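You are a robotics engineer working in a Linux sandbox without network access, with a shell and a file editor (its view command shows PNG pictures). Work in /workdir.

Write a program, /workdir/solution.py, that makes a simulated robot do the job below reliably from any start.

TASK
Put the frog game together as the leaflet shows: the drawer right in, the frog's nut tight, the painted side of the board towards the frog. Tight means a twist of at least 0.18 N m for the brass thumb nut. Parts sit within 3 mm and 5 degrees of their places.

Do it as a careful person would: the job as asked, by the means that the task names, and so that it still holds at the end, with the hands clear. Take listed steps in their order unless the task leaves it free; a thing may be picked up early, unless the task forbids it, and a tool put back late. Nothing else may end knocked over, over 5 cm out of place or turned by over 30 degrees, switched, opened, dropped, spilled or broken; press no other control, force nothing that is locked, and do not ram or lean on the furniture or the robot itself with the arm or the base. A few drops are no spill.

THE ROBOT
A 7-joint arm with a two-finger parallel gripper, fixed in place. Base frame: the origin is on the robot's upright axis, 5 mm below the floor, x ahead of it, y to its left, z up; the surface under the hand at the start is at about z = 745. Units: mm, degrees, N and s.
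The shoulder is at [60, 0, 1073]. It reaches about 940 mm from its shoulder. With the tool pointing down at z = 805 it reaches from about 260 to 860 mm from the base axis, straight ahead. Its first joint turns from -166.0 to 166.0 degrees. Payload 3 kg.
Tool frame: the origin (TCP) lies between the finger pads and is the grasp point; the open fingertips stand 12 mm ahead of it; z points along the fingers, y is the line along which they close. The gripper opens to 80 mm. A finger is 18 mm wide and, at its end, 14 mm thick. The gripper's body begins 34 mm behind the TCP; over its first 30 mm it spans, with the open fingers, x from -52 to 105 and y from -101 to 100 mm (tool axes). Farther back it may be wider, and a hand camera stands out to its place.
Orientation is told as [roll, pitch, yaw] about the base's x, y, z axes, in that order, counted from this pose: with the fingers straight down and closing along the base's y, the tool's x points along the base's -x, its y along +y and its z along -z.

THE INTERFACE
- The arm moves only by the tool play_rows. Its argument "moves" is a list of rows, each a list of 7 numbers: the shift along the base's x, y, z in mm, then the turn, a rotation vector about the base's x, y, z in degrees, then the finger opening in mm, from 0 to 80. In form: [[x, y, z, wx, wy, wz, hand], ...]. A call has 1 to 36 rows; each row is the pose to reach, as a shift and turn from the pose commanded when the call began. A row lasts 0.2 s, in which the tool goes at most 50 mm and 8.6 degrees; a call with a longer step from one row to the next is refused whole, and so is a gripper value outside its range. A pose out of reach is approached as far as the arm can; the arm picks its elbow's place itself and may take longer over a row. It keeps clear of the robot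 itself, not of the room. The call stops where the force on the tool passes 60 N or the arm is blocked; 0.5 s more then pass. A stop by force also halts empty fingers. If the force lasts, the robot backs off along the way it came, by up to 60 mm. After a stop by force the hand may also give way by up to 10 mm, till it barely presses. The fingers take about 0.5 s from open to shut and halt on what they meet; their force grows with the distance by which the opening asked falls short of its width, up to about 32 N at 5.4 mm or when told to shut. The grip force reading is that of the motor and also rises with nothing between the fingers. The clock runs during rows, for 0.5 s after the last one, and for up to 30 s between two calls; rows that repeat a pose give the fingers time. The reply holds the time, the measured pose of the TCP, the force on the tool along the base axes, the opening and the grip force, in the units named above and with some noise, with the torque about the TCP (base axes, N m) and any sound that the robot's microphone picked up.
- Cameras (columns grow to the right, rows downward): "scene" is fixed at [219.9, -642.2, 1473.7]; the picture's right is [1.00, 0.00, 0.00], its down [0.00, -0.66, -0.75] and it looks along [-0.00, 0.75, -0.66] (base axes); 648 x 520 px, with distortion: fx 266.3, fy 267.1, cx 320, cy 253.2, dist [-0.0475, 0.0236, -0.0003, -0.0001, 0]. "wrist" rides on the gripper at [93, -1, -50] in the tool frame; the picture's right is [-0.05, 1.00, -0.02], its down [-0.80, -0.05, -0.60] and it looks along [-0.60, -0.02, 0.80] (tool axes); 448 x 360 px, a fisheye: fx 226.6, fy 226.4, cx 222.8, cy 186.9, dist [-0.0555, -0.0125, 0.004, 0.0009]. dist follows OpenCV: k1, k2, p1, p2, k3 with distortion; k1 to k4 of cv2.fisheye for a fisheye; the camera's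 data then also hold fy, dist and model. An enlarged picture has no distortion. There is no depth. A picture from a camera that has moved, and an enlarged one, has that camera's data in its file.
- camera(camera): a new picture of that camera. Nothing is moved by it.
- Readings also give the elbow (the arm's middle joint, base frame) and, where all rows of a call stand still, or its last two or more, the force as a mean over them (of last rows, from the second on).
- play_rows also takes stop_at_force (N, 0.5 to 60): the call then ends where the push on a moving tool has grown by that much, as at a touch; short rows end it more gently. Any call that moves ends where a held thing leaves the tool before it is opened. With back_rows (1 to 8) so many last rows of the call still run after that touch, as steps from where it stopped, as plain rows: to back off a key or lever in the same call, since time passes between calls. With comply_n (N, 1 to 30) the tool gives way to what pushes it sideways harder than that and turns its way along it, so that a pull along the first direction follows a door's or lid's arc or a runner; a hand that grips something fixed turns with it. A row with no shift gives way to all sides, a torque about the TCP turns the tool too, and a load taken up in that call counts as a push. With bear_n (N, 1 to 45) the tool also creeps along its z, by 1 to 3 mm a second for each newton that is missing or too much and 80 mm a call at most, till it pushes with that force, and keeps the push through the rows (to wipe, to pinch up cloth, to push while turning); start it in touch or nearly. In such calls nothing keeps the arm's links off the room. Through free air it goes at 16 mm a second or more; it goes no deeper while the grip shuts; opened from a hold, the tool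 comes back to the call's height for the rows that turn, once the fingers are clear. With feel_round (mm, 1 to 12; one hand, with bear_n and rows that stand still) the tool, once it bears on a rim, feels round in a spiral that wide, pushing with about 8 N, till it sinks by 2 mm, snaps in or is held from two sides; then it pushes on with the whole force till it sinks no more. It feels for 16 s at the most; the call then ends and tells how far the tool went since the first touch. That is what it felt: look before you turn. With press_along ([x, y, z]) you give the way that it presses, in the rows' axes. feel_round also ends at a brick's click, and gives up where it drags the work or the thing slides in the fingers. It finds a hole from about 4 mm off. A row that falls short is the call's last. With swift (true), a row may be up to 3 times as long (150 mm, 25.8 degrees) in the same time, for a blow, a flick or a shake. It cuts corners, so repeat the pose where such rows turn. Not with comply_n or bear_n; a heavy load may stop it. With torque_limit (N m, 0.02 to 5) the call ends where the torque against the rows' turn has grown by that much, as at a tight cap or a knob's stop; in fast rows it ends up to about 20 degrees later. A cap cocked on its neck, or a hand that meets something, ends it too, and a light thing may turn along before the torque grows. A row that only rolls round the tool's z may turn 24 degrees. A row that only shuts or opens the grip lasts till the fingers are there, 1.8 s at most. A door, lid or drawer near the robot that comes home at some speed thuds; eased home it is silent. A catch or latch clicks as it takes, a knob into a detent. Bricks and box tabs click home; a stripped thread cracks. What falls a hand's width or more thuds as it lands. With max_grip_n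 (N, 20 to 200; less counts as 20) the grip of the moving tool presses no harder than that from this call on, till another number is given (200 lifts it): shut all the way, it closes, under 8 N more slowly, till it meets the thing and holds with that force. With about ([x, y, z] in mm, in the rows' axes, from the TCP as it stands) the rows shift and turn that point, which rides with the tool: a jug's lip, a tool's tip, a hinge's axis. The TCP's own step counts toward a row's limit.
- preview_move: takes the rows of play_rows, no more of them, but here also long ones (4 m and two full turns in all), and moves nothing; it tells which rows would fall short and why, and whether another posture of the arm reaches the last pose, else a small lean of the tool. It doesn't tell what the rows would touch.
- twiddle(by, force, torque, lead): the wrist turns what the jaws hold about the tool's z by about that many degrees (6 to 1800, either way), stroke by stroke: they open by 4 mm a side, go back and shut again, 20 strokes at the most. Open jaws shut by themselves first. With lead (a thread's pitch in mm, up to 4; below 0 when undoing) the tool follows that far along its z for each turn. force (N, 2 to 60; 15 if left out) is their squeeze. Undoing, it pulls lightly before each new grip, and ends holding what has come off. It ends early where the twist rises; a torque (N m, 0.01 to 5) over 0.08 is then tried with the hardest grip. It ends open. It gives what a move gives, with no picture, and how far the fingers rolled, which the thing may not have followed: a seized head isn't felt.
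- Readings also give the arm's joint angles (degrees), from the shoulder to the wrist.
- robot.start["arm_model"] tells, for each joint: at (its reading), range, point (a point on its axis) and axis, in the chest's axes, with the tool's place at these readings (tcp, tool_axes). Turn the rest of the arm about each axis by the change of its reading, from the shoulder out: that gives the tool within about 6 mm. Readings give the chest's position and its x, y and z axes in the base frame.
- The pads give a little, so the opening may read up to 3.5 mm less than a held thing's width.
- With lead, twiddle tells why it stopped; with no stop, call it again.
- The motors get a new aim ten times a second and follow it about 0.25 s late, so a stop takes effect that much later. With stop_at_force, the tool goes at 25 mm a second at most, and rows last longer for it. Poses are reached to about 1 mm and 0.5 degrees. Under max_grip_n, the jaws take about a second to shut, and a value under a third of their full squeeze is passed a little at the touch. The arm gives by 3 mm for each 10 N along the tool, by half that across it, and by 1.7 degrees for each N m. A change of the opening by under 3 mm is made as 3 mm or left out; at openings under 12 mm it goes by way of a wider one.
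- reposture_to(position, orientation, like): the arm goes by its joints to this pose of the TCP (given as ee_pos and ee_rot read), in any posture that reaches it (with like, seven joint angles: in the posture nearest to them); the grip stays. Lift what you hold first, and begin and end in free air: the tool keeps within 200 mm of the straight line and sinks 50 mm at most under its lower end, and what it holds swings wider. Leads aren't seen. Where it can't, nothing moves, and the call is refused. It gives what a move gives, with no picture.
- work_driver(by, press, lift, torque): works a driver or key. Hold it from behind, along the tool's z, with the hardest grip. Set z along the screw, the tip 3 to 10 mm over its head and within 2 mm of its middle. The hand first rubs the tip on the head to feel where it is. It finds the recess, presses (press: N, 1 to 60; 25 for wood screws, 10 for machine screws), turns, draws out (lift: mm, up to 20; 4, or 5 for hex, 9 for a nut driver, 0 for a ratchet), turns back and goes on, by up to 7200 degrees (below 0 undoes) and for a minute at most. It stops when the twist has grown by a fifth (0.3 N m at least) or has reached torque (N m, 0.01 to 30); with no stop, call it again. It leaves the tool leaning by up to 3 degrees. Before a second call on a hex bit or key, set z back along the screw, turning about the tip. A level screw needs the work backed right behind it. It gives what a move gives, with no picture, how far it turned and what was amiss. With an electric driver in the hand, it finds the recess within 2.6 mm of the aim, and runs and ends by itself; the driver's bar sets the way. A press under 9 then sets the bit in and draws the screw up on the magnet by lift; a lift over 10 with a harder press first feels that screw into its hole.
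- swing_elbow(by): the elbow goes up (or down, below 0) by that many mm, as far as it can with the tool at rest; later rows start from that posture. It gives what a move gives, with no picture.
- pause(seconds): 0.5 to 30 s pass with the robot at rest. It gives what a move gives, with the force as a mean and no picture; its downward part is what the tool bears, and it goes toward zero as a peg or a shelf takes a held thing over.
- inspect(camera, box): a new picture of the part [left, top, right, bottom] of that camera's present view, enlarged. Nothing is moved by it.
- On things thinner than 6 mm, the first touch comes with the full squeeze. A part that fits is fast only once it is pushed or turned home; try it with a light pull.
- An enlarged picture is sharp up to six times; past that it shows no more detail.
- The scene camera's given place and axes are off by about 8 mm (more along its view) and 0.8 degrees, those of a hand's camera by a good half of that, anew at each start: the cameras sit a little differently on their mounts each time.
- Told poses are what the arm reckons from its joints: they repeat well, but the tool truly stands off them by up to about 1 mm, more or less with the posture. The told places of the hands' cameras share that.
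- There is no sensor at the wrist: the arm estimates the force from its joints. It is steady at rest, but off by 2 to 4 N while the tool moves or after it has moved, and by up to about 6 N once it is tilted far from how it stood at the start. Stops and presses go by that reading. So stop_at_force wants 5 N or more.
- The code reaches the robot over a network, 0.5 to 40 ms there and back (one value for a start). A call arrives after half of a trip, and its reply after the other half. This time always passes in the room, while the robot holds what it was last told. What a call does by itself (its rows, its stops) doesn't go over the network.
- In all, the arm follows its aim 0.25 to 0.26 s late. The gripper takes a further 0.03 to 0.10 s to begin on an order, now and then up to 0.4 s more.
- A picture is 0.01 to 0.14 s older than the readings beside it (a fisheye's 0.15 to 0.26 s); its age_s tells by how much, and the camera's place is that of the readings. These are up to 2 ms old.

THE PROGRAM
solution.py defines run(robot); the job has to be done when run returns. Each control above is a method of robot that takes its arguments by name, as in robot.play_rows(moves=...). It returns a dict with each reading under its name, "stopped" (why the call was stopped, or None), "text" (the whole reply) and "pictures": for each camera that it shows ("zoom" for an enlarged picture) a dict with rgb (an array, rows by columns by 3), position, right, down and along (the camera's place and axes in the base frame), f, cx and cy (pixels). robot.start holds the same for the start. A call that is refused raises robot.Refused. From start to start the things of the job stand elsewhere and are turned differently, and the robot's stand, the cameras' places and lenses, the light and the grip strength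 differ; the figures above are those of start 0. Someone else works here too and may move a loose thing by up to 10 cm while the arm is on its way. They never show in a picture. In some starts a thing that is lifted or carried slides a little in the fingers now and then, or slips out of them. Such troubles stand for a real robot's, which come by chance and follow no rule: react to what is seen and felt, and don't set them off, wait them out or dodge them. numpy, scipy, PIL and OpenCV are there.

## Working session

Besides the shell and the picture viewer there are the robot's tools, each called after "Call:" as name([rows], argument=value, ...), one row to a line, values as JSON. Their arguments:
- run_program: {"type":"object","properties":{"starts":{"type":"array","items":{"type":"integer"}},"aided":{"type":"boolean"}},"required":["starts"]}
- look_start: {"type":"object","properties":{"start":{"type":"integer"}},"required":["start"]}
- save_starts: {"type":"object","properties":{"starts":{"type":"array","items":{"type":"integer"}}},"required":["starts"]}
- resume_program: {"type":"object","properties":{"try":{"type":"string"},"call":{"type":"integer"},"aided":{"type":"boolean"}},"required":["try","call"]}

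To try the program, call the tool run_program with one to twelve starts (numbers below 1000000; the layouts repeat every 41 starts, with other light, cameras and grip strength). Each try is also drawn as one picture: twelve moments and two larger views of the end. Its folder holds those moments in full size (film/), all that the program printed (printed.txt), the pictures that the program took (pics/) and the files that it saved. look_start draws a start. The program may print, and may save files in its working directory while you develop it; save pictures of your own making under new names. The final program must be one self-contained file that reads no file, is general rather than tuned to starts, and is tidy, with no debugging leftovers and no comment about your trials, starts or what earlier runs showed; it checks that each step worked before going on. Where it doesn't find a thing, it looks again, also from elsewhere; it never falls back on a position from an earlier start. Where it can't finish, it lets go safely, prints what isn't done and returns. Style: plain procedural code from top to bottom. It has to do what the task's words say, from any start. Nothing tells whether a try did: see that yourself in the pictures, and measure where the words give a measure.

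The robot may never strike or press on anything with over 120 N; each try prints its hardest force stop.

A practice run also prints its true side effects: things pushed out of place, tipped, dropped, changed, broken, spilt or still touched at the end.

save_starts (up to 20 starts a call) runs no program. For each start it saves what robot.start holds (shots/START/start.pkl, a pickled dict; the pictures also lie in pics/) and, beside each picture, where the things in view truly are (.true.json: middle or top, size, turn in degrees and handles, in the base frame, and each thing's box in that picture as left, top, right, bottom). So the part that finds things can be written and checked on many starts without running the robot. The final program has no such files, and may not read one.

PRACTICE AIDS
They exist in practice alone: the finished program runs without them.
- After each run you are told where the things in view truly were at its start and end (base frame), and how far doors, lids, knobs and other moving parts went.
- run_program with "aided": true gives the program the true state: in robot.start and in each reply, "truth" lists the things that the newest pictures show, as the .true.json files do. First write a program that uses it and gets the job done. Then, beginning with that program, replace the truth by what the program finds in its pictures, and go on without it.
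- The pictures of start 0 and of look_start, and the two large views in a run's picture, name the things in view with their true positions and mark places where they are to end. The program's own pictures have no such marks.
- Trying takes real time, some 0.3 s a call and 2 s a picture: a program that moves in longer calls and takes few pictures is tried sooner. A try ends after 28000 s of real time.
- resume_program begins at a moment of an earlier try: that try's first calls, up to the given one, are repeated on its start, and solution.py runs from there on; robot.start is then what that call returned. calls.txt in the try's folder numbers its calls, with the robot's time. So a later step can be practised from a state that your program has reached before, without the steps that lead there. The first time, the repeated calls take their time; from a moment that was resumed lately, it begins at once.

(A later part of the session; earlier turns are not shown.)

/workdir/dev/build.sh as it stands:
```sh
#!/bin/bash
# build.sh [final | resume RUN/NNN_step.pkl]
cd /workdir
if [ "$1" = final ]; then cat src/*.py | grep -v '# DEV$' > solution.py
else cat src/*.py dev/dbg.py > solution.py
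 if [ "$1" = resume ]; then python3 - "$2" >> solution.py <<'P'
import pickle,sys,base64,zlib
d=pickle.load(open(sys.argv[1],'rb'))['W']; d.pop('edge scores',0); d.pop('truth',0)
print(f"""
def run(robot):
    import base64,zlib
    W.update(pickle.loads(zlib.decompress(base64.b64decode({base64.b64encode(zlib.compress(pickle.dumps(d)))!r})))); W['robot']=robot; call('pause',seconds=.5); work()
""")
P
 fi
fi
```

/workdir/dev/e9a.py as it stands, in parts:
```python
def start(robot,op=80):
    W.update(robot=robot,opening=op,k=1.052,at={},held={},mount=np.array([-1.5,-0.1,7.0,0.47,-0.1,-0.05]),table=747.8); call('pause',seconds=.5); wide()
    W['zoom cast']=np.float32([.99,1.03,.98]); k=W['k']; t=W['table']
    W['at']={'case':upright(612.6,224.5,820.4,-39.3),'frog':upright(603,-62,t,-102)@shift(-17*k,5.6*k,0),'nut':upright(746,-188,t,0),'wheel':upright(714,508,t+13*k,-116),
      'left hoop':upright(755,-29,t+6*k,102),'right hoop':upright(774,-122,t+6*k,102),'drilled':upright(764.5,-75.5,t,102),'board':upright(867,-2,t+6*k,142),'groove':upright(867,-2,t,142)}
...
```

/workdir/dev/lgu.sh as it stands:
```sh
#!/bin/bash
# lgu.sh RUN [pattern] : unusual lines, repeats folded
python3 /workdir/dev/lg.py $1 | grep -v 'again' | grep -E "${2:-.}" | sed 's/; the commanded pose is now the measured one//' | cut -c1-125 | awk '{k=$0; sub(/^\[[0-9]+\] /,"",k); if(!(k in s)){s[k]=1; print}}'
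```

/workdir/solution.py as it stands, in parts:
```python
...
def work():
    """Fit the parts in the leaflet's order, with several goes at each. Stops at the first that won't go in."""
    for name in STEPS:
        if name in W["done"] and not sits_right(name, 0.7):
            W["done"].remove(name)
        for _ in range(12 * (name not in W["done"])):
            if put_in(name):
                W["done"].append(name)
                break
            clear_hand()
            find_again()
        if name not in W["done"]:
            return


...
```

View /tmp/a.png

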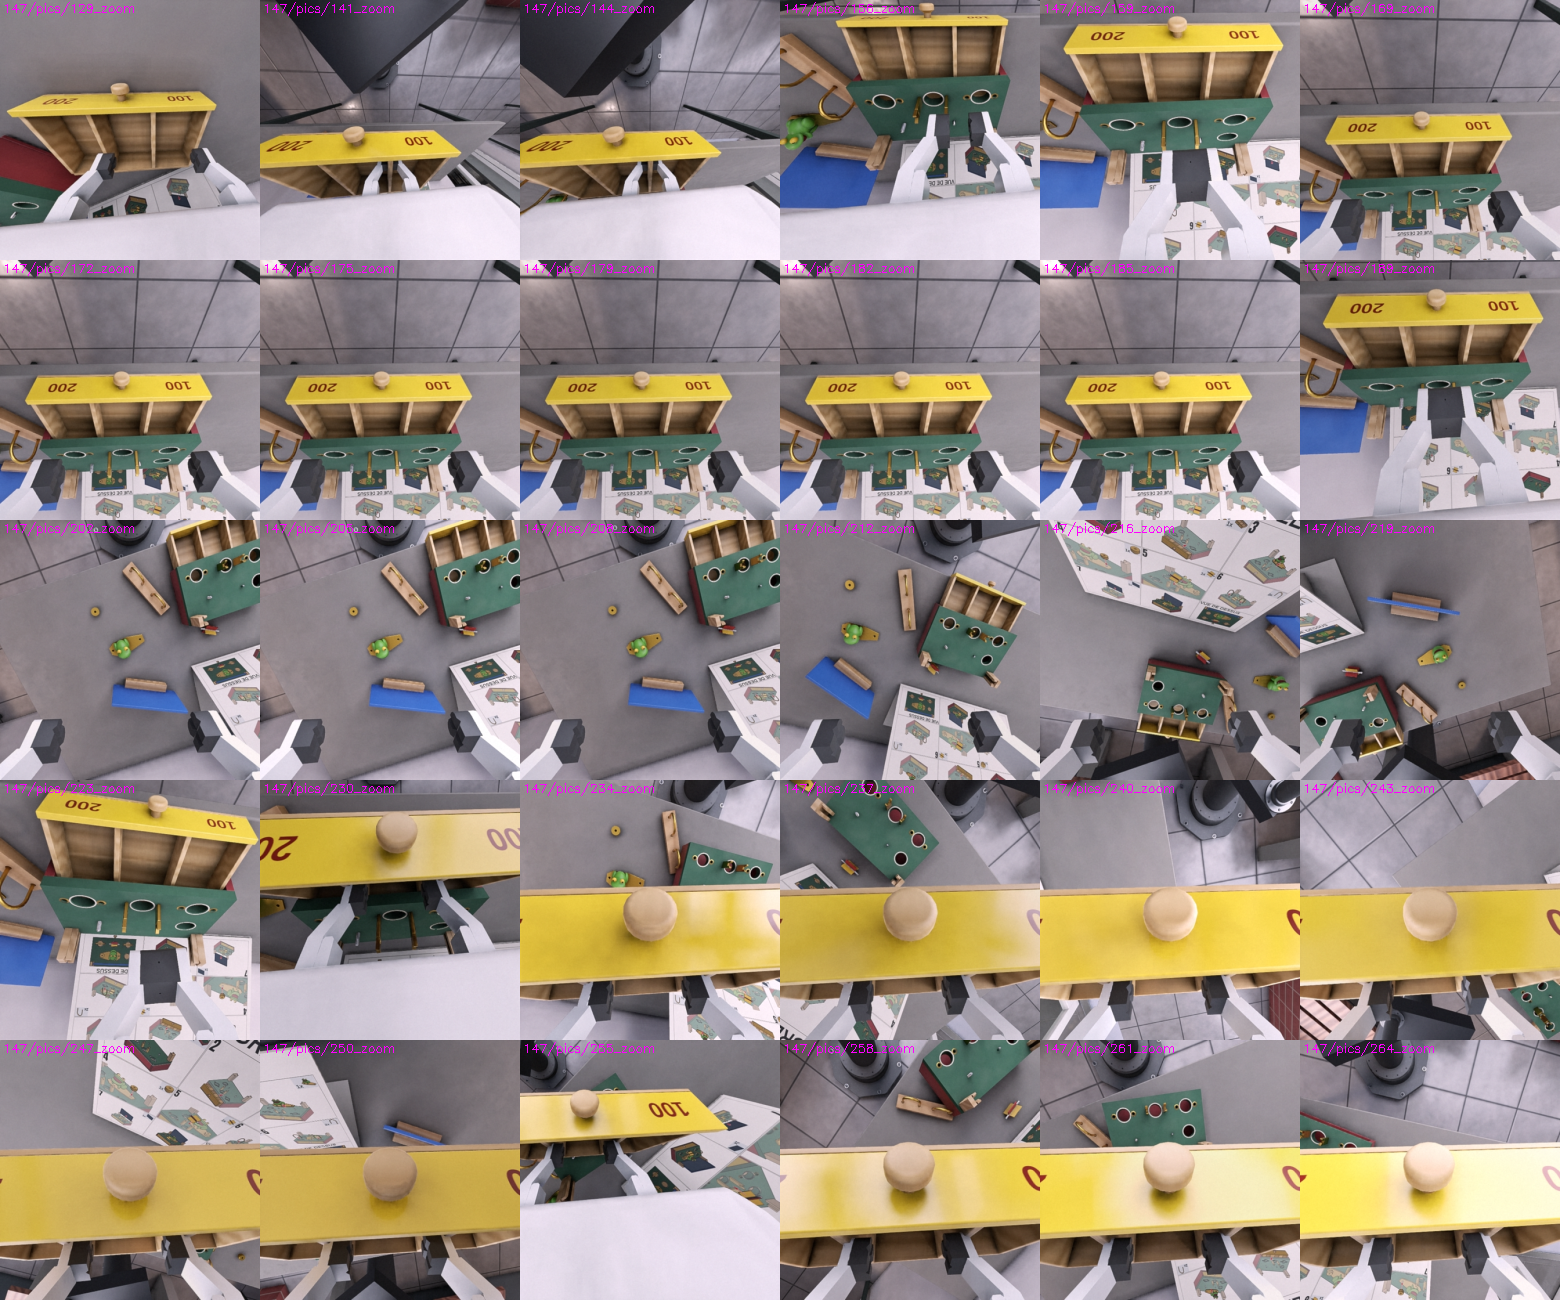

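View /tmp/b.png

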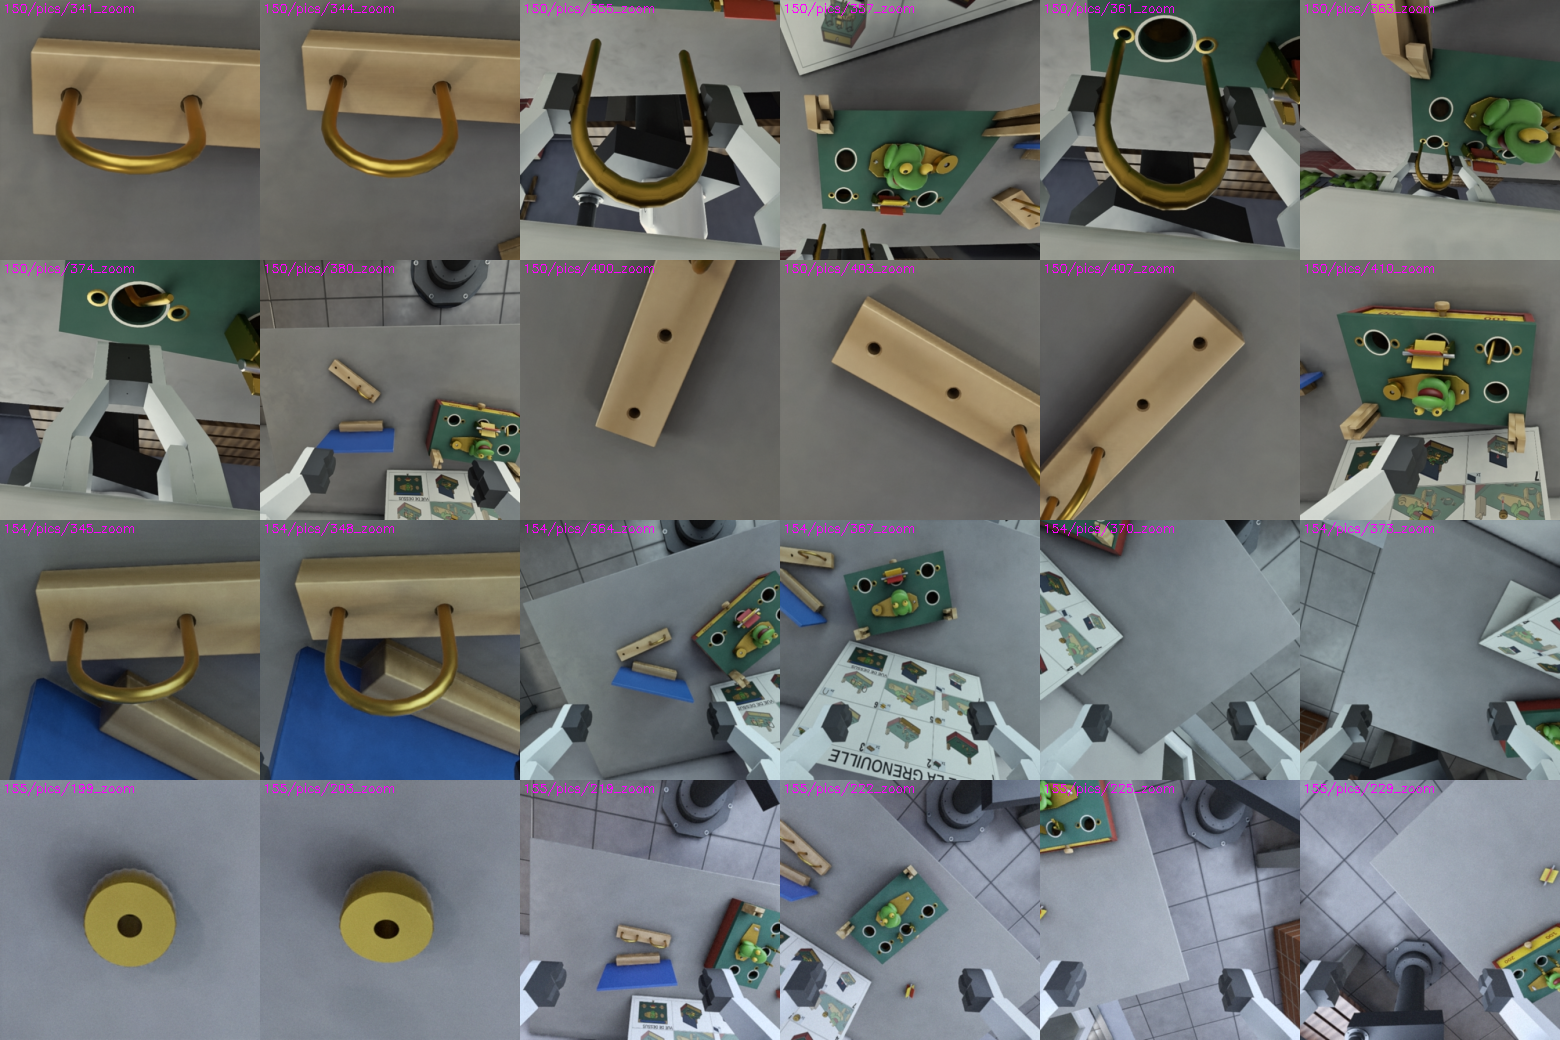

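```bash
cd /workdir && cp solution.py dev/final_047.py && dev/build.sh && sed -n 325,350p runs/047_start150/calls.txt | tr '\n' ';'; echo; sed -n 315,340p runs/047_start154/calls.txt | tr '\n' ';'; echo; sed -n 176,196p runs/047_start155/calls.txt | tr '\n' ';'
# shorter retries while diagnosing
sed -i 's/range(12 \* (name not in W\["done"\]))/range(3 * (name not in W["done"]))/' solution.py; grep -n "range(3 \* (name" solution.py
```

```text
325 712.8 s play_rows;326 718.7 s play_rows;327 720.2 s play_rows;328 721.8 s play_rows;329 722.8 s pause;330 722.8 s inspect;331 723.9 s play_rows;332 725.2 s play_rows;333 726.4 s play_rows;334 733.1 s play_rows;335 734.1 s pause;336 734.1 s inspect;337 737.3 s play_rows;338 738.3 s pause;339 738.3 s inspect;340 741.5 s play_rows;341 742.5 s pause;342 742.5 s inspect;343 749.1 s play_rows;344 750.1 s pause;345 750.1 s inspect;346 753.4 s play_rows;347 754.4 s pause;348 754.4 s inspect;349 757.7 s play_rows;350 758.7 s pause;
315 723.8 s play_rows;316 725.2 s play_rows;317 726.3 s play_rows;318 729.5 s play_rows;319 730.5 s pause;320 730.6 s inspect;321 733.8 s play_rows;322 734.8 s pause;323 734.8 s inspect;324 738.0 s play_rows;325 739.1 s pause;326 739.1 s inspect;327 745.9 s play_rows;328 746.9 s pause;329 747.0 s inspect;330 750.3 s play_rows;331 751.3 s pause;332 751.4 s inspect;333 754.6 s play_rows;334 755.6 s pause;335 755.6 s inspect;336 770.9 s play_rows;337 772.8 s play_rows;338 773.9 s pause;339 773.9 s inspect;340 778.3 s play_rows;
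176 325.4 s play_rows;177 326.1 s play_rows;178 326.8 s play_rows;179 327.6 s play_rows;180 328.3 s play_rows;181 329.4 s play_rows;182 331.4 s play_rows;183 333.9 s play_rows;184 335.0 s play_rows;185 336.3 s play_rows;186 337.5 s play_rows;187 341.4 s play_rows;188 342.4 s pause;189 342.4 s inspect;190 345.6 s play_rows;191 346.6 s pause;192 346.7 s inspect;193 349.9 s play_rows;194 350.9 s pause;195 350.9 s inspect;196 357.7 s play_rows;1646:        for _ in range(3 * (name not in W["done"])):
```

Call:
run_program(starts=[147,150,154,155])

```text
start 147: the program ran to its end; ended at 883 s after 423 calls; force stops 0; side effects: none; picture: runs/048_start147/film.png
truly, at the start (base frame, mm): frog game case middle [209.0, 445.0, 802.0], turned -33.0 degrees; scoring drawer middle [39.0, 660.0, 767.0], turned -72.0 degrees; green frog middle [541.0, 383.0, 774.0], turned 152.0 degrees; paddle wheel middle [300.0, 560.0, 758.0], turned 8.0 degrees; painted back board middle [619.0, 515.0, 808.0], turned 120.0 degrees; brass hoop middle [377.0, 282.0, 782.0], turned -98.0 degrees; brass hoop middle [388.0, 366.0, 782.0], turned -98.0 degrees; brass thumb nut middle [519.0, 248.0, 753.0], turned -34.0 degrees
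truly, at the end (base frame, mm): frog game case middle [228.0, 478.0, 802.0], turned -54.0 degrees; scoring drawer middle [218.0, 470.0, 776.0], turned -54.0 degrees; green frog middle [249.0, 474.0, 839.0], turned -54.0 degrees; paddle wheel middle [194.0, 453.0, 837.0], turned 125.0 degrees; painted back board middle [280.0, 514.0, 867.0], turned -54.0 degrees; brass hoop middle [150.0, 514.0, 831.0], turned -54.0 degrees; brass hoop middle [237.0, 392.0, 831.0], turned -55.0 degrees; brass thumb nut middle [277.0, 441.0, 821.0], turned -6.0 degrees; drilled block middle [382.0, 323.0, 755.0], turned 83.0 degrees; leaflet middle [339.0, 795.0, 887.0], turned -34.0 degrees

start 150: the program ran to its end; ended at 807 s after 405 calls; force stops 0; side effects: none; picture: runs/048_start150/film.png
truly, at the start (base frame, mm): frog game case middle [695.0, 314.0, 789.0], turned -68.0 degrees; scoring drawer middle [492.0, 594.0, 753.0], turned -141.0 degrees; green frog middle [599.0, 47.0, 760.0], turned -19.0 degrees; paddle wheel middle [465.0, 192.0, 744.0], turned 147.0 degrees; painted back board middle [883.0, 29.0, 795.0], turned 124.0 degrees; brass hoop middle [757.0, -23.0, 769.0], turned 83.0 degrees; brass hoop middle [746.0, -111.0, 769.0], turned 83.0 degrees; brass thumb nut middle [697.0, -99.0, 738.0], turned -132.0 degrees
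truly, at the end (base frame, mm): frog game case middle [699.0, 314.0, 789.0], turned -68.0 degrees; scoring drawer middle [686.0, 309.0, 762.0], turned -68.0 degrees; green frog middle [719.0, 305.0, 827.0], turned -68.0 degrees; paddle wheel middle [658.0, 297.0, 826.0], turned -68.0 degrees; painted back board middle [759.0, 338.0, 857.0], turned -68.0 degrees; brass hoop middle [687.0, 226.0, 819.0], turned 111.0 degrees; brass hoop middle [628.0, 370.0, 819.0], turned 112.0 degrees; brass thumb nut middle [740.0, 266.0, 809.0], turned 56.0 degrees; leaflet middle [943.0, 391.0, 856.0], turned -57.0 degrees; grooved block middle [882.0, 28.0, 744.0], turned -56.0 degrees; drilled block middle [752.0, -67.0, 740.0], turned -97.0 degrees

start 154: the program ran to its end; ended at 890 s after 443 calls; force stops 0; side effects: none; picture: runs/048_start154/film.png
truly, at the start (base frame, mm): frog game case middle [532.0, 251.0, 803.0], turned -18.0 degrees; scoring drawer middle [285.0, 366.0, 767.0], turned -120.0 degrees; green frog middle [579.0, -11.0, 774.0], turned -43.0 degrees; paddle wheel middle [390.0, 506.0, 758.0], turned 137.0 degrees; painted back board middle [782.0, 100.0, 809.0], turned 105.0 degrees; brass hoop middle [677.0, 54.0, 783.0], turned 143.0 degrees; brass hoop middle [747.0, 2.0, 783.0], turned 143.0 degrees; brass thumb nut middle [685.0, -55.0, 752.0], turned -95.0 degrees; leaflet middle [655.0, 495.0, 877.0], turned -46.0 degrees
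truly, at the end (base frame, mm): frog game case middle [533.0, 254.0, 803.0], turned -18.0 degrees; scoring drawer middle [529.0, 241.0, 776.0], turned -18.0 degrees; green frog middle [553.0, 263.0, 841.0], turned -18.0 degrees; paddle wheel middle [520.0, 212.0, 839.0], turned 162.0 degrees; painted back board middle [552.0, 315.0, 870.0], turned -18.0 degrees; brass hoop middle [593.0, 188.0, 833.0], turned 162.0 degrees; brass hoop middle [446.0, 236.0, 833.0], turned 162.0 degrees; brass thumb nut middle [596.0, 254.0, 823.0], turned -34.0 degrees; drilled block middle [712.0, 28.0, 754.0], turned -37.0 degrees; leaflet middle [655.0, 495.0, 877.0], turned -46.0 degrees; grooved block middle [782.0, 100.0, 758.0], turned -75.0 degrees

start 155: the program ran to its end; ended at 658 s after 302 calls; force stops 0; side effects: none; picture: runs/048_start155/film.png
truly, at the start (base frame, mm): frog game case middle [561.0, 488.0, 801.0], turned 155.0 degrees; scoring drawer middle [275.0, 646.0, 765.0], turned 17.0 degrees; green frog middle [549.0, 291.0, 772.0], turned 146.0 degrees; paddle wheel middle [460.0, 758.0, 756.0], turned -109.0 degrees; painted back board middle [761.0, 326.0, 808.0], turned 143.0 degrees; brass hoop middle [661.0, 300.0, 781.0], turned 127.0 degrees; brass hoop middle [714.0, 230.0, 781.0], turned 127.0 degrees; brass thumb nut middle [583.0, 173.0, 750.0], turned -131.0 degrees
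truly, at the end (base frame, mm): frog game case middle [463.0, 479.0, 801.0], turned -146.0 degrees; scoring drawer middle [456.0, 490.0, 774.0], turned -146.0 degrees; green frog middle [752.0, 493.0, 770.0], turned 165.0 degrees; paddle wheel middle [460.0, 758.0, 756.0], turned -109.0 degrees; painted back board middle [761.0, 326.0, 808.0], turned 143.0 degrees; brass hoop middle [661.0, 300.0, 781.0], turned 127.0 degrees; brass hoop middle [714.0, 230.0, 781.0], turned 127.0 degrees; brass thumb nut middle [583.0, 173.0, 750.0], turned -131.0 degrees; leaflet middle [793.0, 624.0, 872.0], turned -47.0 degrees; drilled block middle [687.0, 265.0, 752.0], turned -53.0 degrees; grooved block middle [761.0, 326.0, 756.0], turned -37.0 degrees
Not fitted: frog, nut, wheel, first hoop, second hoop, board
```

```bash
cd /workdir && dev/lgu.sh 048_start147 | head -20; dev/lgu.sh 048_start155 | head -50; dev/lgu.sh 048_start150 | head -20; dev/lgu.sh 048_start154 | head; grep -E "hoop" runs/048_start150/log.txt | head -20; grep -n "" runs/047_start147/calls.txt | sed -n '125,165p' | cut -d: -f2 | tr '\n' ';'; echo;  sed -n 295,326p runs/047_start150/calls.txt | tr '\n' ';'; cat runs/047_start150/pics/374_zoom.json
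```

```text
== 048_start147
[52] [-3.5 2.1 2.3 -0.1 -0.1 0.2] 0.94 746.14 0.46 0.07 0.90 0.70 0.84 0.70 0.85
[52] room 48.27 21.14 1125.91
[52] aside wheel 0 16 (12, ([349.4, 548.9, 758.3, 0., 0., -60.]))
[71] play_rows row 18: TOUCH [351.6 550.2 763.3] [-3.9 -2.7 1.1] gap 57.30 j 58.70 52.70
[74] room 38.59 10.65 1124.25
[74] slide 5 180.00
[87] room 10.78 10.78 10.78
[120] stance [10.9 -10.9 89.51] 4.32 8.08
[129] 129_look_case [0.4 2.4 0.1 0. -0. 0.22] 0.89
[270] twiddled 6.3 [-0.3 0.4 -0.1 -0. -0. -1.34] 35.10
[293] SLID 0.21 0.87
[293] 293_held_wheel [0.0 0.0 -3.0 -0.0 0.1 0.4] 0.87
[316] 316_look_first_hoop [-0.7 -0.5 0. 0. -0. 0.14] 0.48
[319] 319_look_first_hoop [-0.0 -0.1 0. 0. 0. 0.04] 0.49
[351] 351_look_second_hoop [0.6 0.1 0. 0. -0. -2.13] 0.56
== 048_start155
[52] [-2.5 -0.5 6.0 0.1 0.3 -0.49] 0.97 744.43 0.22 0.01 0.86 0.69 0.86 0.60 0.91
[52] room 33.23 0.00 13176.28
[52] slide 13 0.00
[66] room 5.90 5.90 5.90
[66] aside drawer 0 16 (11, ([286.0, 620.9, 744.4, 0., 0., 120.]))
[121] stance [10.9 10.9 -89.51] 5.18 2.47
[126] pushed -1.7 [-2.6 6.2 -0.5]
[130] 130_look_case [0.4 3.0 -0.1 -0. 0. -0.13] 0.91
[146] play_rows row 8: the held thing left the tool ['heard: thud'] [544.8 348.1 934.8] [1.9 -0.2 1.5] gap 0.00 j 16.50 -36.8
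[146] AMISS frog
[167] fallen frog 0.26
[177] lies frog [0.0 0.0 0.0 0.1 0.0 0.0 0.0 0.0 0.2 0.2 0.1] [762.0 499.4 801.1 24.9 158.1 -14.58] 158.19
[187] lies frog [0.0 0.2 0.0 0.0 0. 0.0 0.0 0. 0.0 0. 0.] [617.9 349.5 769.7 70.2 -27.5 -56.21] 71.91
[192] sits frog 0.05 0.12 0.01 False
[198] sits frog 0.10 1.01 0.01 False
[204] sits frog 0.00 0.00 0.02 False
[225] fallen frog 0.18
[234] lies frog [0.0 0.0 0.1 0.1 0.0 0.0 0.0 0.0 0.2 0.1 0.1] [794.7 493.4 781.2 2.6 -110.3 5.44] 110.35
[244] lies frog [0.0 0.0 0.0 0.0 0.0 0.0 0.0 0. 0.0 0. 0.0] [476.4 463.6 808.6 0.3 1.8 -146.06] 1.40
[249] sits frog 0.05 0.25 0.01 False
[255] sits frog 0.07 0.87 0.01 False
[261] sits frog 0.04 1.03 0.02 False
[282] fallen frog 0.24
[292] lies frog [0.0 0.0 0.0 0.1 0.0 0.0 0.0 0.0 0.2 0.1 0.2] [760.7 499.9 798.6 24.4 162.2 -14.91] 161.54
[302] lies frog [0.0 0.0 0.0 0.0 0.0 0.1 0.0 0.0 0.0 0. 0.1] [477.4 462.6 809.4 0.4 -6.1 -146.63] 4.58
== 048_start150
[52] [-3.4 3.4 2.9 -0.2 0.0 -0.08] 0.98 731.70 0.61 0.11 0.85 0.70 0.77 0.69 0.93
[52] room 29.19 29.19 29.19
[52] aside wheel 0 16 (4, ([376.3, 417.0, 744.4, 0., 0., 120.]))
[71] play_rows row 17: TOUCH [376.5 416.9 750.6] [-0.7 0.3 1.4] gap 59.50 j 18.80 44.40
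[74] room 7.19 7.19 7.19
[102] stance [15.6 -15.6 89.] 4 11.08
[107] pushed -1.8 [-6. -2.2 -0.2]
[111] 111_look_case [-1.0 2.4 0.4 0. -0. -0.11] 0.90
[272] SLID 0.39 0.77
[272] 272_held_wheel [0.0 0.0 -2.6 0. -0.1 -0.21] 0.77
[316] 316_held_first_hoop [-0.2 0.5 0.2 -0.0 0.1 1.68] 0.69
[379] SLID 0.35 1.00
[379] 379_held_board [-5.2 0.1 -17.8 -0.0 -0.0 -0.16] 1.00
== 048_start154
[52] [-0.3 1.6 -8.8 -0.1 0.2 -0.22] 0.97 744.75 0.42 0.10 0.82 0.66 0.90 0.62 0.82
[52] room 25.06 25.06 25.06
[52] aside frog 0 16 (3, ([615.7, -96.6, 744.7, 0., 0., 0.]))
[70] play_rows row 18: TOUCH [616.3 -109.6 784.8] [2.2 0.4 1.7] gap 37.70 j 0.60 -101.70
[73] room 3.06 3.06 3.06
[102] stance [15.6 -15.6 89.] 4 10.88
[107] pushed -1.0 [-1.3 -6.7 -0.3]
[111] 111_look_case [-0.2 2.1 0.0 0. 0. -0.21] 0.97
[257] twiddled 6.3 [1.9 1.2 -0.1 0.0 0.1 -9.79] 35.90
[293] plan first hoop 12.38 (array([  0.  ,   0.  ,  35.37,   0.  ,   0.  , -90.  ]), np.float64(180.0))
[296] 296_look_first_hoop [-0.04 -0.48  0.    0.    0.   -0.53] 0.66
[299] 299_look_first_hoop [-0.02 -0.25  0.01  0.    0.   -0.02] 0.77
[306] grip first hoop 51.60 52.81 [ 0.47 -0.28  0.15 -0.4   0.1  -0.1 ] 
[310] 310_held_first_hoop [ 0.04 -0.42  0.29 -0.08  0.18 -0.99] 0.69
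[316] 316_held_first_hoop [-0.2   0.58  0.2  -0.03  0.14  1.68] 0.69
[323] lowered first hoop (0, 0) [ 0.17 -0.38  0.76 -0.17  0.22  0.29]
[331] sits first hoop 0.71 0.12 0.01 False
[331] plan second hoop 10.97 (array([  0.  ,   0.  ,  35.37,   0.  ,   0.  , -90.  ]), np.float64(180.0))
[334] 334_look_second_hoop [-0.04 -0.58  0.    0.   -0.   -0.41] 0.55
[337] 337_look_second_hoop [ 0.08 -0.21  0.01  0.    0.    0.55] 0.79
[342] grip second hoop 51.60 52.81 [ 0.18  0.3  -0.06 -0.    0.2   0.21] 
[346] 346_held_second_hoop [ 0.2  -0.31  0.26 -0.04  0.29  0.68] 0.72
[352] 352_held_second_hoop [-0.21  0.38  0.22  0.    0.25 -0.28] 0.66
[359] lowered second hoop (0, 0) [ 0.25 -0.17  0.48  0.04  0.04 -0.29]
[367] sits second hoop 0.71 0.38 0.01 False
125 247.1 s play_rows;126 250.8 s play_rows;127 253.6 s play_rows;128 254.7 s play_rows;129 256.0 s play_rows;130 257.6 s play_rows;131 258.6 s pause;132 258.7 s inspect;133 262.0 s play_rows;134 263.0 s pause;135 263.1 s inspect;136 266.9 s play_rows;137 268.3 s play_rows;138 269.6 s play_rows;139 270.9 s play_rows;140 272.2 s play_rows;141 273.1 s play_rows;142 274.3 s play_rows;143 275.4 s pause;144 275.4 s inspect;145 276.2 s play_rows;146 277.2 s pause;147 277.3 s inspect;148 278.1 s play_rows;149 279.1 s pause;150 279.1 s inspect;151 280.0 s play_rows;152 281.0 s pause;153 281.0 s inspect;154 281.8 s play_rows;155 282.9 s pause;156 282.9 s inspect;157 283.7 s play_rows;158 284.7 s pause;159 284.8 s inspect;160 294.9 s play_rows;161 296.0 s pause;162 296.0 s inspect;163 298.6 s play_rows;164 300.9 s play_rows;165 302.1 s play_rows;
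295 669.5 s inspect;296 674.0 s play_rows;297 675.0 s pause;298 675.0 s inspect;299 678.5 s play_rows;300 679.5 s pause;301 679.5 s inspect;302 680.6 s play_rows;303 683.3 s play_rows;304 684.0 s play_rows;305 684.7 s play_rows;306 685.4 s play_rows;307 686.2 s play_rows;308 688.0 s play_rows;309 689.9 s play_rows;310 697.3 s play_rows;311 698.3 s pause;312 698.3 s inspect;313 700.1 s pause;314 700.1 s inspect;315 701.5 s play_rows;316 705.0 s play_rows;317 706.0 s pause;318 706.0 s inspect;319 707.8 s pause;320 707.8 s inspect;321 709.0 s play_rows;322 709.7 s play_rows;323 710.4 s play_rows;324 711.1 s play_rows;325 712.8 s play_rows;326 718.7 s play_rows;{"position": [701.6, 421.4, 893.2], "right": [0.5383, -0.8401, -0.0666], "down": [-0.7089, -0.4941, 0.5032], "along": [-0.4556, -0.2237, -0.8616], "f": 372.2, "cx": 193.3, "cy": -4.0, "age_s": 0.219}
```

```bash
cd /workdir && sed -n 108,133p runs/047_start147/calls.txt | tr '\n' ';'; cat > solution.py <<'E'
def run(robot):
    print(robot.start["text"][:900])
E
```

```text
108 221.8 s play_rows;109 224.7 s play_rows;110 225.4 s play_rows;111 226.2 s play_rows;112 226.9 s play_rows;113 227.7 s play_rows;114 228.8 s play_rows;115 230.7 s play_rows;116 234.9 s play_rows;117 235.9 s pause;118 235.9 s inspect;119 242.5 s play_rows;120 243.6 s pause;121 243.6 s inspect;122 244.9 s play_rows;123 245.6 s play_rows;124 246.4 s play_rows;125 247.1 s play_rows;126 250.8 s play_rows;127 253.6 s play_rows;128 254.7 s play_rows;129 256.0 s play_rows;130 257.6 s play_rows;131 258.6 s pause;132 258.7 s inspect;133 262.0 s play_rows;
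```

Call:
resume_program(try="047_start147", call=126)

```text
start 147: the program ran to its end; ended at 251 s after 0 calls; force stops 0; side effects: rana drawer is still touched; picture: runs/049_start147/film.png
truly, at the start (base frame, mm): frog game case middle [209.0, 445.0, 802.0], turned -33.0 degrees; scoring drawer middle [39.0, 660.0, 767.0], turned -72.0 degrees; green frog middle [541.0, 383.0, 774.0], turned 152.0 degrees; paddle wheel middle [300.0, 560.0, 758.0], turned 8.0 degrees; painted back board middle [619.0, 515.0, 808.0], turned 120.0 degrees; brass hoop middle [377.0, 282.0, 782.0], turned -98.0 degrees; brass hoop middle [388.0, 366.0, 782.0], turned -98.0 degrees; brass thumb nut middle [519.0, 248.0, 753.0], turned -34.0 degrees
truly, at the end (base frame, mm): frog game case middle [248.0, 471.0, 802.0], turned -33.0 degrees; scoring drawer middle [174.0, 356.0, 777.0], turned -33.0 degrees; green frog middle [541.0, 383.0, 774.0], turned 152.0 degrees; paddle wheel middle [348.0, 546.0, 758.0], turned -60.0 degrees; painted back board middle [619.0, 515.0, 808.0], turned 120.0 degrees; brass hoop middle [377.0, 282.0, 782.0], turned -98.0 degrees; brass hoop middle [388.0, 366.0, 782.0], turned -98.0 degrees; brass thumb nut middle [519.0, 248.0, 753.0], turned -34.0 degrees; drilled block middle [382.0, 324.0, 755.0], turned 82.0 degrees
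time_s: 250.8
ee_pos: [135.4, 362.3, 781.4]
ee_rot: [-0.1, 0.2, 56.8]
wrist_force: [-1.5, -0.4, -1.9]
wrist_torque: [0.1, -0.02, 0.19]
finger_gap: 5.6
grasp_force: 46.0
joint angles: [-15.5, 69.6, 73.4, 151.3, -94.1, 64.4, 76.9]
elbow: [374.0, -4.9, 1160.9]
joints allow a turn about the tool's z of: [40.0, -280.0]
chest position: [-0.1, -0.1, 1073.1]
chest axes: [[1.0, 0.0, 0.0], [0.0, 1.0, -0.0001], [0.0, 0.0001, 1.0]]
```

Call:
resume_program(try="047_start150", call=325)

```text
start 150: the program ran to its end; ended at 713 s after 0 calls; force stops 0; side effects: rana hoop1 is still touched; picture: runs/050_start150/film.png
truly, at the start (base frame, mm): frog game case middle [695.0, 314.0, 789.0], turned -68.0 degrees; scoring drawer middle [492.0, 594.0, 753.0], turned -141.0 degrees; green frog middle [599.0, 47.0, 760.0], turned -19.0 degrees; paddle wheel middle [465.0, 192.0, 744.0], turned 147.0 degrees; painted back board middle [883.0, 29.0, 795.0], turned 124.0 degrees; brass hoop middle [757.0, -23.0, 769.0], turned 83.0 degrees; brass hoop middle [746.0, -111.0, 769.0], turned 83.0 degrees; brass thumb nut middle [697.0, -99.0, 738.0], turned -132.0 degrees
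truly, at the end (base frame, mm): frog game case middle [697.0, 313.0, 789.0], turned -68.0 degrees; scoring drawer middle [685.0, 308.0, 762.0], turned -68.0 degrees; green frog middle [717.0, 304.0, 827.0], turned -68.0 degrees; paddle wheel middle [657.0, 297.0, 826.0], turned -68.0 degrees; painted back board middle [883.0, 29.0, 795.0], turned 124.0 degrees; brass hoop middle [757.0, -24.0, 769.0], turned 83.0 degrees; brass hoop middle [628.0, 369.0, 828.0], turned -70.0 degrees; brass thumb nut middle [738.0, 264.0, 809.0], turned 53.0 degrees; leaflet middle [943.0, 391.0, 856.0], turned -57.0 degrees; grooved block middle [883.0, 29.0, 744.0], turned -56.0 degrees
time_s: 712.8
ee_pos: [628.0, 368.1, 833.4]
ee_rot: [-0.1, 1.6, -148.7]
wrist_force: [0.0, 0.5, 2.1]
wrist_torque: [-0.03, 0.08, 0.21]
finger_gap: 50.9
grasp_force: 48.0
joint angles: [1.6, 46.6, 36.2, 96.7, -35.7, 47.0, -157.7]
elbow: [334.0, 55.9, 1242.0]
joints allow a turn about the tool's z of: [320.0, -60.0]
chest position: [-0.2, -0.2, 1073.0]
chest axes: [[1.0, 0.0, 0.0], [0.0, 1.0, 0.0], [0.0, 0.0, 1.0]]
stopped in row 6: the force on the tool changed by as much as was asked; the commanded pose now lies on the row's line, as far along as the tool got
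```

Call:
resume_program(try="047_start147", call=136)

```text
start 147: the program ran to its end; ended at 267 s after 0 calls; force stops 0; side effects: none; picture: runs/051_start147/film.png
truly, at the start (base frame, mm): frog game case middle [209.0, 445.0, 802.0], turned -33.0 degrees; scoring drawer middle [39.0, 660.0, 767.0], turned -72.0 degrees; green frog middle [541.0, 383.0, 774.0], turned 152.0 degrees; paddle wheel middle [300.0, 560.0, 758.0], turned 8.0 degrees; painted back board middle [619.0, 515.0, 808.0], turned 120.0 degrees; brass hoop middle [377.0, 282.0, 782.0], turned -98.0 degrees; brass hoop middle [388.0, 366.0, 782.0], turned -98.0 degrees; brass thumb nut middle [519.0, 248.0, 753.0], turned -34.0 degrees
truly, at the end (base frame, mm): frog game case middle [248.0, 471.0, 802.0], turned -33.0 degrees; scoring drawer middle [195.0, 388.0, 773.0], turned -33.0 degrees; green frog middle [541.0, 383.0, 774.0], turned 152.0 degrees; paddle wheel middle [348.0, 546.0, 758.0], turned -60.0 degrees; painted back board middle [619.0, 515.0, 808.0], turned 120.0 degrees; brass hoop middle [377.0, 282.0, 782.0], turned -98.0 degrees; brass hoop middle [388.0, 366.0, 782.0], turned -98.0 degrees; brass thumb nut middle [519.0, 248.0, 753.0], turned -34.0 degrees; drilled block middle [382.0, 324.0, 755.0], turned 82.0 degrees
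time_s: 266.9
ee_pos: [141.0, 309.8, 840.4]
ee_rot: [0.2, -19.0, 56.9]
wrist_force: [-2.3, -2.6, -1.1]
wrist_torque: [0.31, -0.11, -0.01]
finger_gap: 0.0
grasp_force: 35.5
joint angles: [-72.9, 0.4, 134.8, 162.1, -115.4, 1.8, 119.9]
elbow: [100.0, 71.1, 1388.9]
out of reach, approached as far as the arm can: row 15 (row 15: joint 7 at its end (1 is at the shoulder); short by 5.0 mm and 0.0 degrees)
joints allow a turn about the tool's z of: [0.0, -330.0]
chest position: [-0.1, -0.1, 1073.1]
chest axes: [[1.0, 0.0, 0.0], [0.0, 1.0, 0.0], [0.0, 0.0, 1.0]]
```

Call:
resume_program(try="047_start147", call=145)

```text
start 147: the program ran to its end; ended at 276 s after 0 calls; force stops 0; side effects: none; picture: runs/052_start147/film.png
truly, at the start (base frame, mm): frog game case middle [209.0, 445.0, 802.0], turned -33.0 degrees; scoring drawer middle [39.0, 660.0, 767.0], turned -72.0 degrees; green frog middle [541.0, 383.0, 774.0], turned 152.0 degrees; paddle wheel middle [300.0, 560.0, 758.0], turned 8.0 degrees; painted back board middle [619.0, 515.0, 808.0], turned 120.0 degrees; brass hoop middle [377.0, 282.0, 782.0], turned -98.0 degrees; brass hoop middle [388.0, 366.0, 782.0], turned -98.0 degrees; brass thumb nut middle [519.0, 248.0, 753.0], turned -34.0 degrees
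truly, at the end (base frame, mm): frog game case middle [248.0, 471.0, 802.0], turned -33.0 degrees; scoring drawer middle [195.0, 388.0, 773.0], turned -33.0 degrees; green frog middle [541.0, 383.0, 774.0], turned 152.0 degrees; paddle wheel middle [348.0, 546.0, 758.0], turned -60.0 degrees; painted back board middle [619.0, 515.0, 808.0], turned 120.0 degrees; brass hoop middle [377.0, 282.0, 782.0], turned -98.0 degrees; brass hoop middle [388.0, 366.0, 782.0], turned -98.0 degrees; brass thumb nut middle [519.0, 248.0, 753.0], turned -34.0 degrees; drilled block middle [382.0, 324.0, 755.0], turned 82.0 degrees
time_s: 276.2
ee_pos: [135.6, 301.8, 876.8]
ee_rot: [-0.5, -18.8, 57.2]
wrist_force: [-1.3, -1.2, -2.5]
wrist_torque: [0.26, -0.13, 0.0]
finger_gap: 80.0
grasp_force: 0.0
joint angles: [-92.5, 15.8, 152.7, 173.6, -79.4, 8.7, 80.6]
elbow: [97.0, -16.9, 1396.9]
out of reach, approached as far as the arm can: row 1 (row 1: the arm would meet the robot's body; short by 30.0 mm and 0.0 degrees)
joints allow a turn about the tool's z of: [40.0, 0.0]
chest position: [-0.1, -0.1, 1073.1]
chest axes: [[1.0, 0.0, 0.0], [0.0, 1.0, 0.0], [0.0, 0.0, 1.0]]
```

Call:
resume_program(try="047_start150", call=326)

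```text
start 150: the program ran to its end; ended at 719 s after 0 calls; force stops 0; side effects: the hand isn't clear of rana hoop1; picture: runs/053_start150/film.png
truly, at the start (base frame, mm): frog game case middle [695.0, 314.0, 789.0], turned -68.0 degrees; scoring drawer middle [492.0, 594.0, 753.0], turned -141.0 degrees; green frog middle [599.0, 47.0, 760.0], turned -19.0 degrees; paddle wheel middle [465.0, 192.0, 744.0], turned 147.0 degrees; painted back board middle [883.0, 29.0, 795.0], turned 124.0 degrees; brass hoop middle [757.0, -23.0, 769.0], turned 83.0 degrees; brass hoop middle [746.0, -111.0, 769.0], turned 83.0 degrees; brass thumb nut middle [697.0, -99.0, 738.0], turned -132.0 degrees
truly, at the end (base frame, mm): frog game case middle [697.0, 313.0, 789.0], turned -68.0 degrees; scoring drawer middle [685.0, 308.0, 762.0], turned -68.0 degrees; green frog middle [717.0, 304.0, 827.0], turned -68.0 degrees; paddle wheel middle [657.0, 297.0, 826.0], turned -68.0 degrees; painted back board middle [883.0, 29.0, 795.0], turned 124.0 degrees; brass hoop middle [757.0, -24.0, 769.0], turned 83.0 degrees; brass hoop middle [635.0, 375.0, 771.0], turned 51.0 degrees; brass thumb nut middle [738.0, 264.0, 809.0], turned 53.0 degrees; leaflet middle [943.0, 391.0, 856.0], turned -57.0 degrees; grooved block middle [883.0, 29.0, 744.0], turned -56.0 degrees
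time_s: 718.7
ee_pos: [625.6, 374.2, 832.0]
ee_rot: [0.0, 1.5, -148.8]
wrist_force: [-1.1, 0.6, 1.0]
mean force: [-1.14, 0.34, 8.07]
wrist_torque: [0.11, -0.21, 0.1]
finger_gap: 0.0
grasp_force: 39.9
joint angles: [2.4, 47.0, 36.1, 96.2, -35.8, 47.3, -157.0]
elbow: [333.8, 60.0, 1240.1]
joints allow a turn about the tool's z of: [320.0, -60.0]
the tool went since the first touch: [-2.4, 6.0, -1.4]
chest position: [-0.2, -0.2, 1073.0]
chest axes: [[1.0, 0.0, 0.0], [0.0, 1.0, 0.0], [0.0, 0.0, 1.0]]
stopped in row 2: the held thing left the tool; the commanded pose is now the measured one
```

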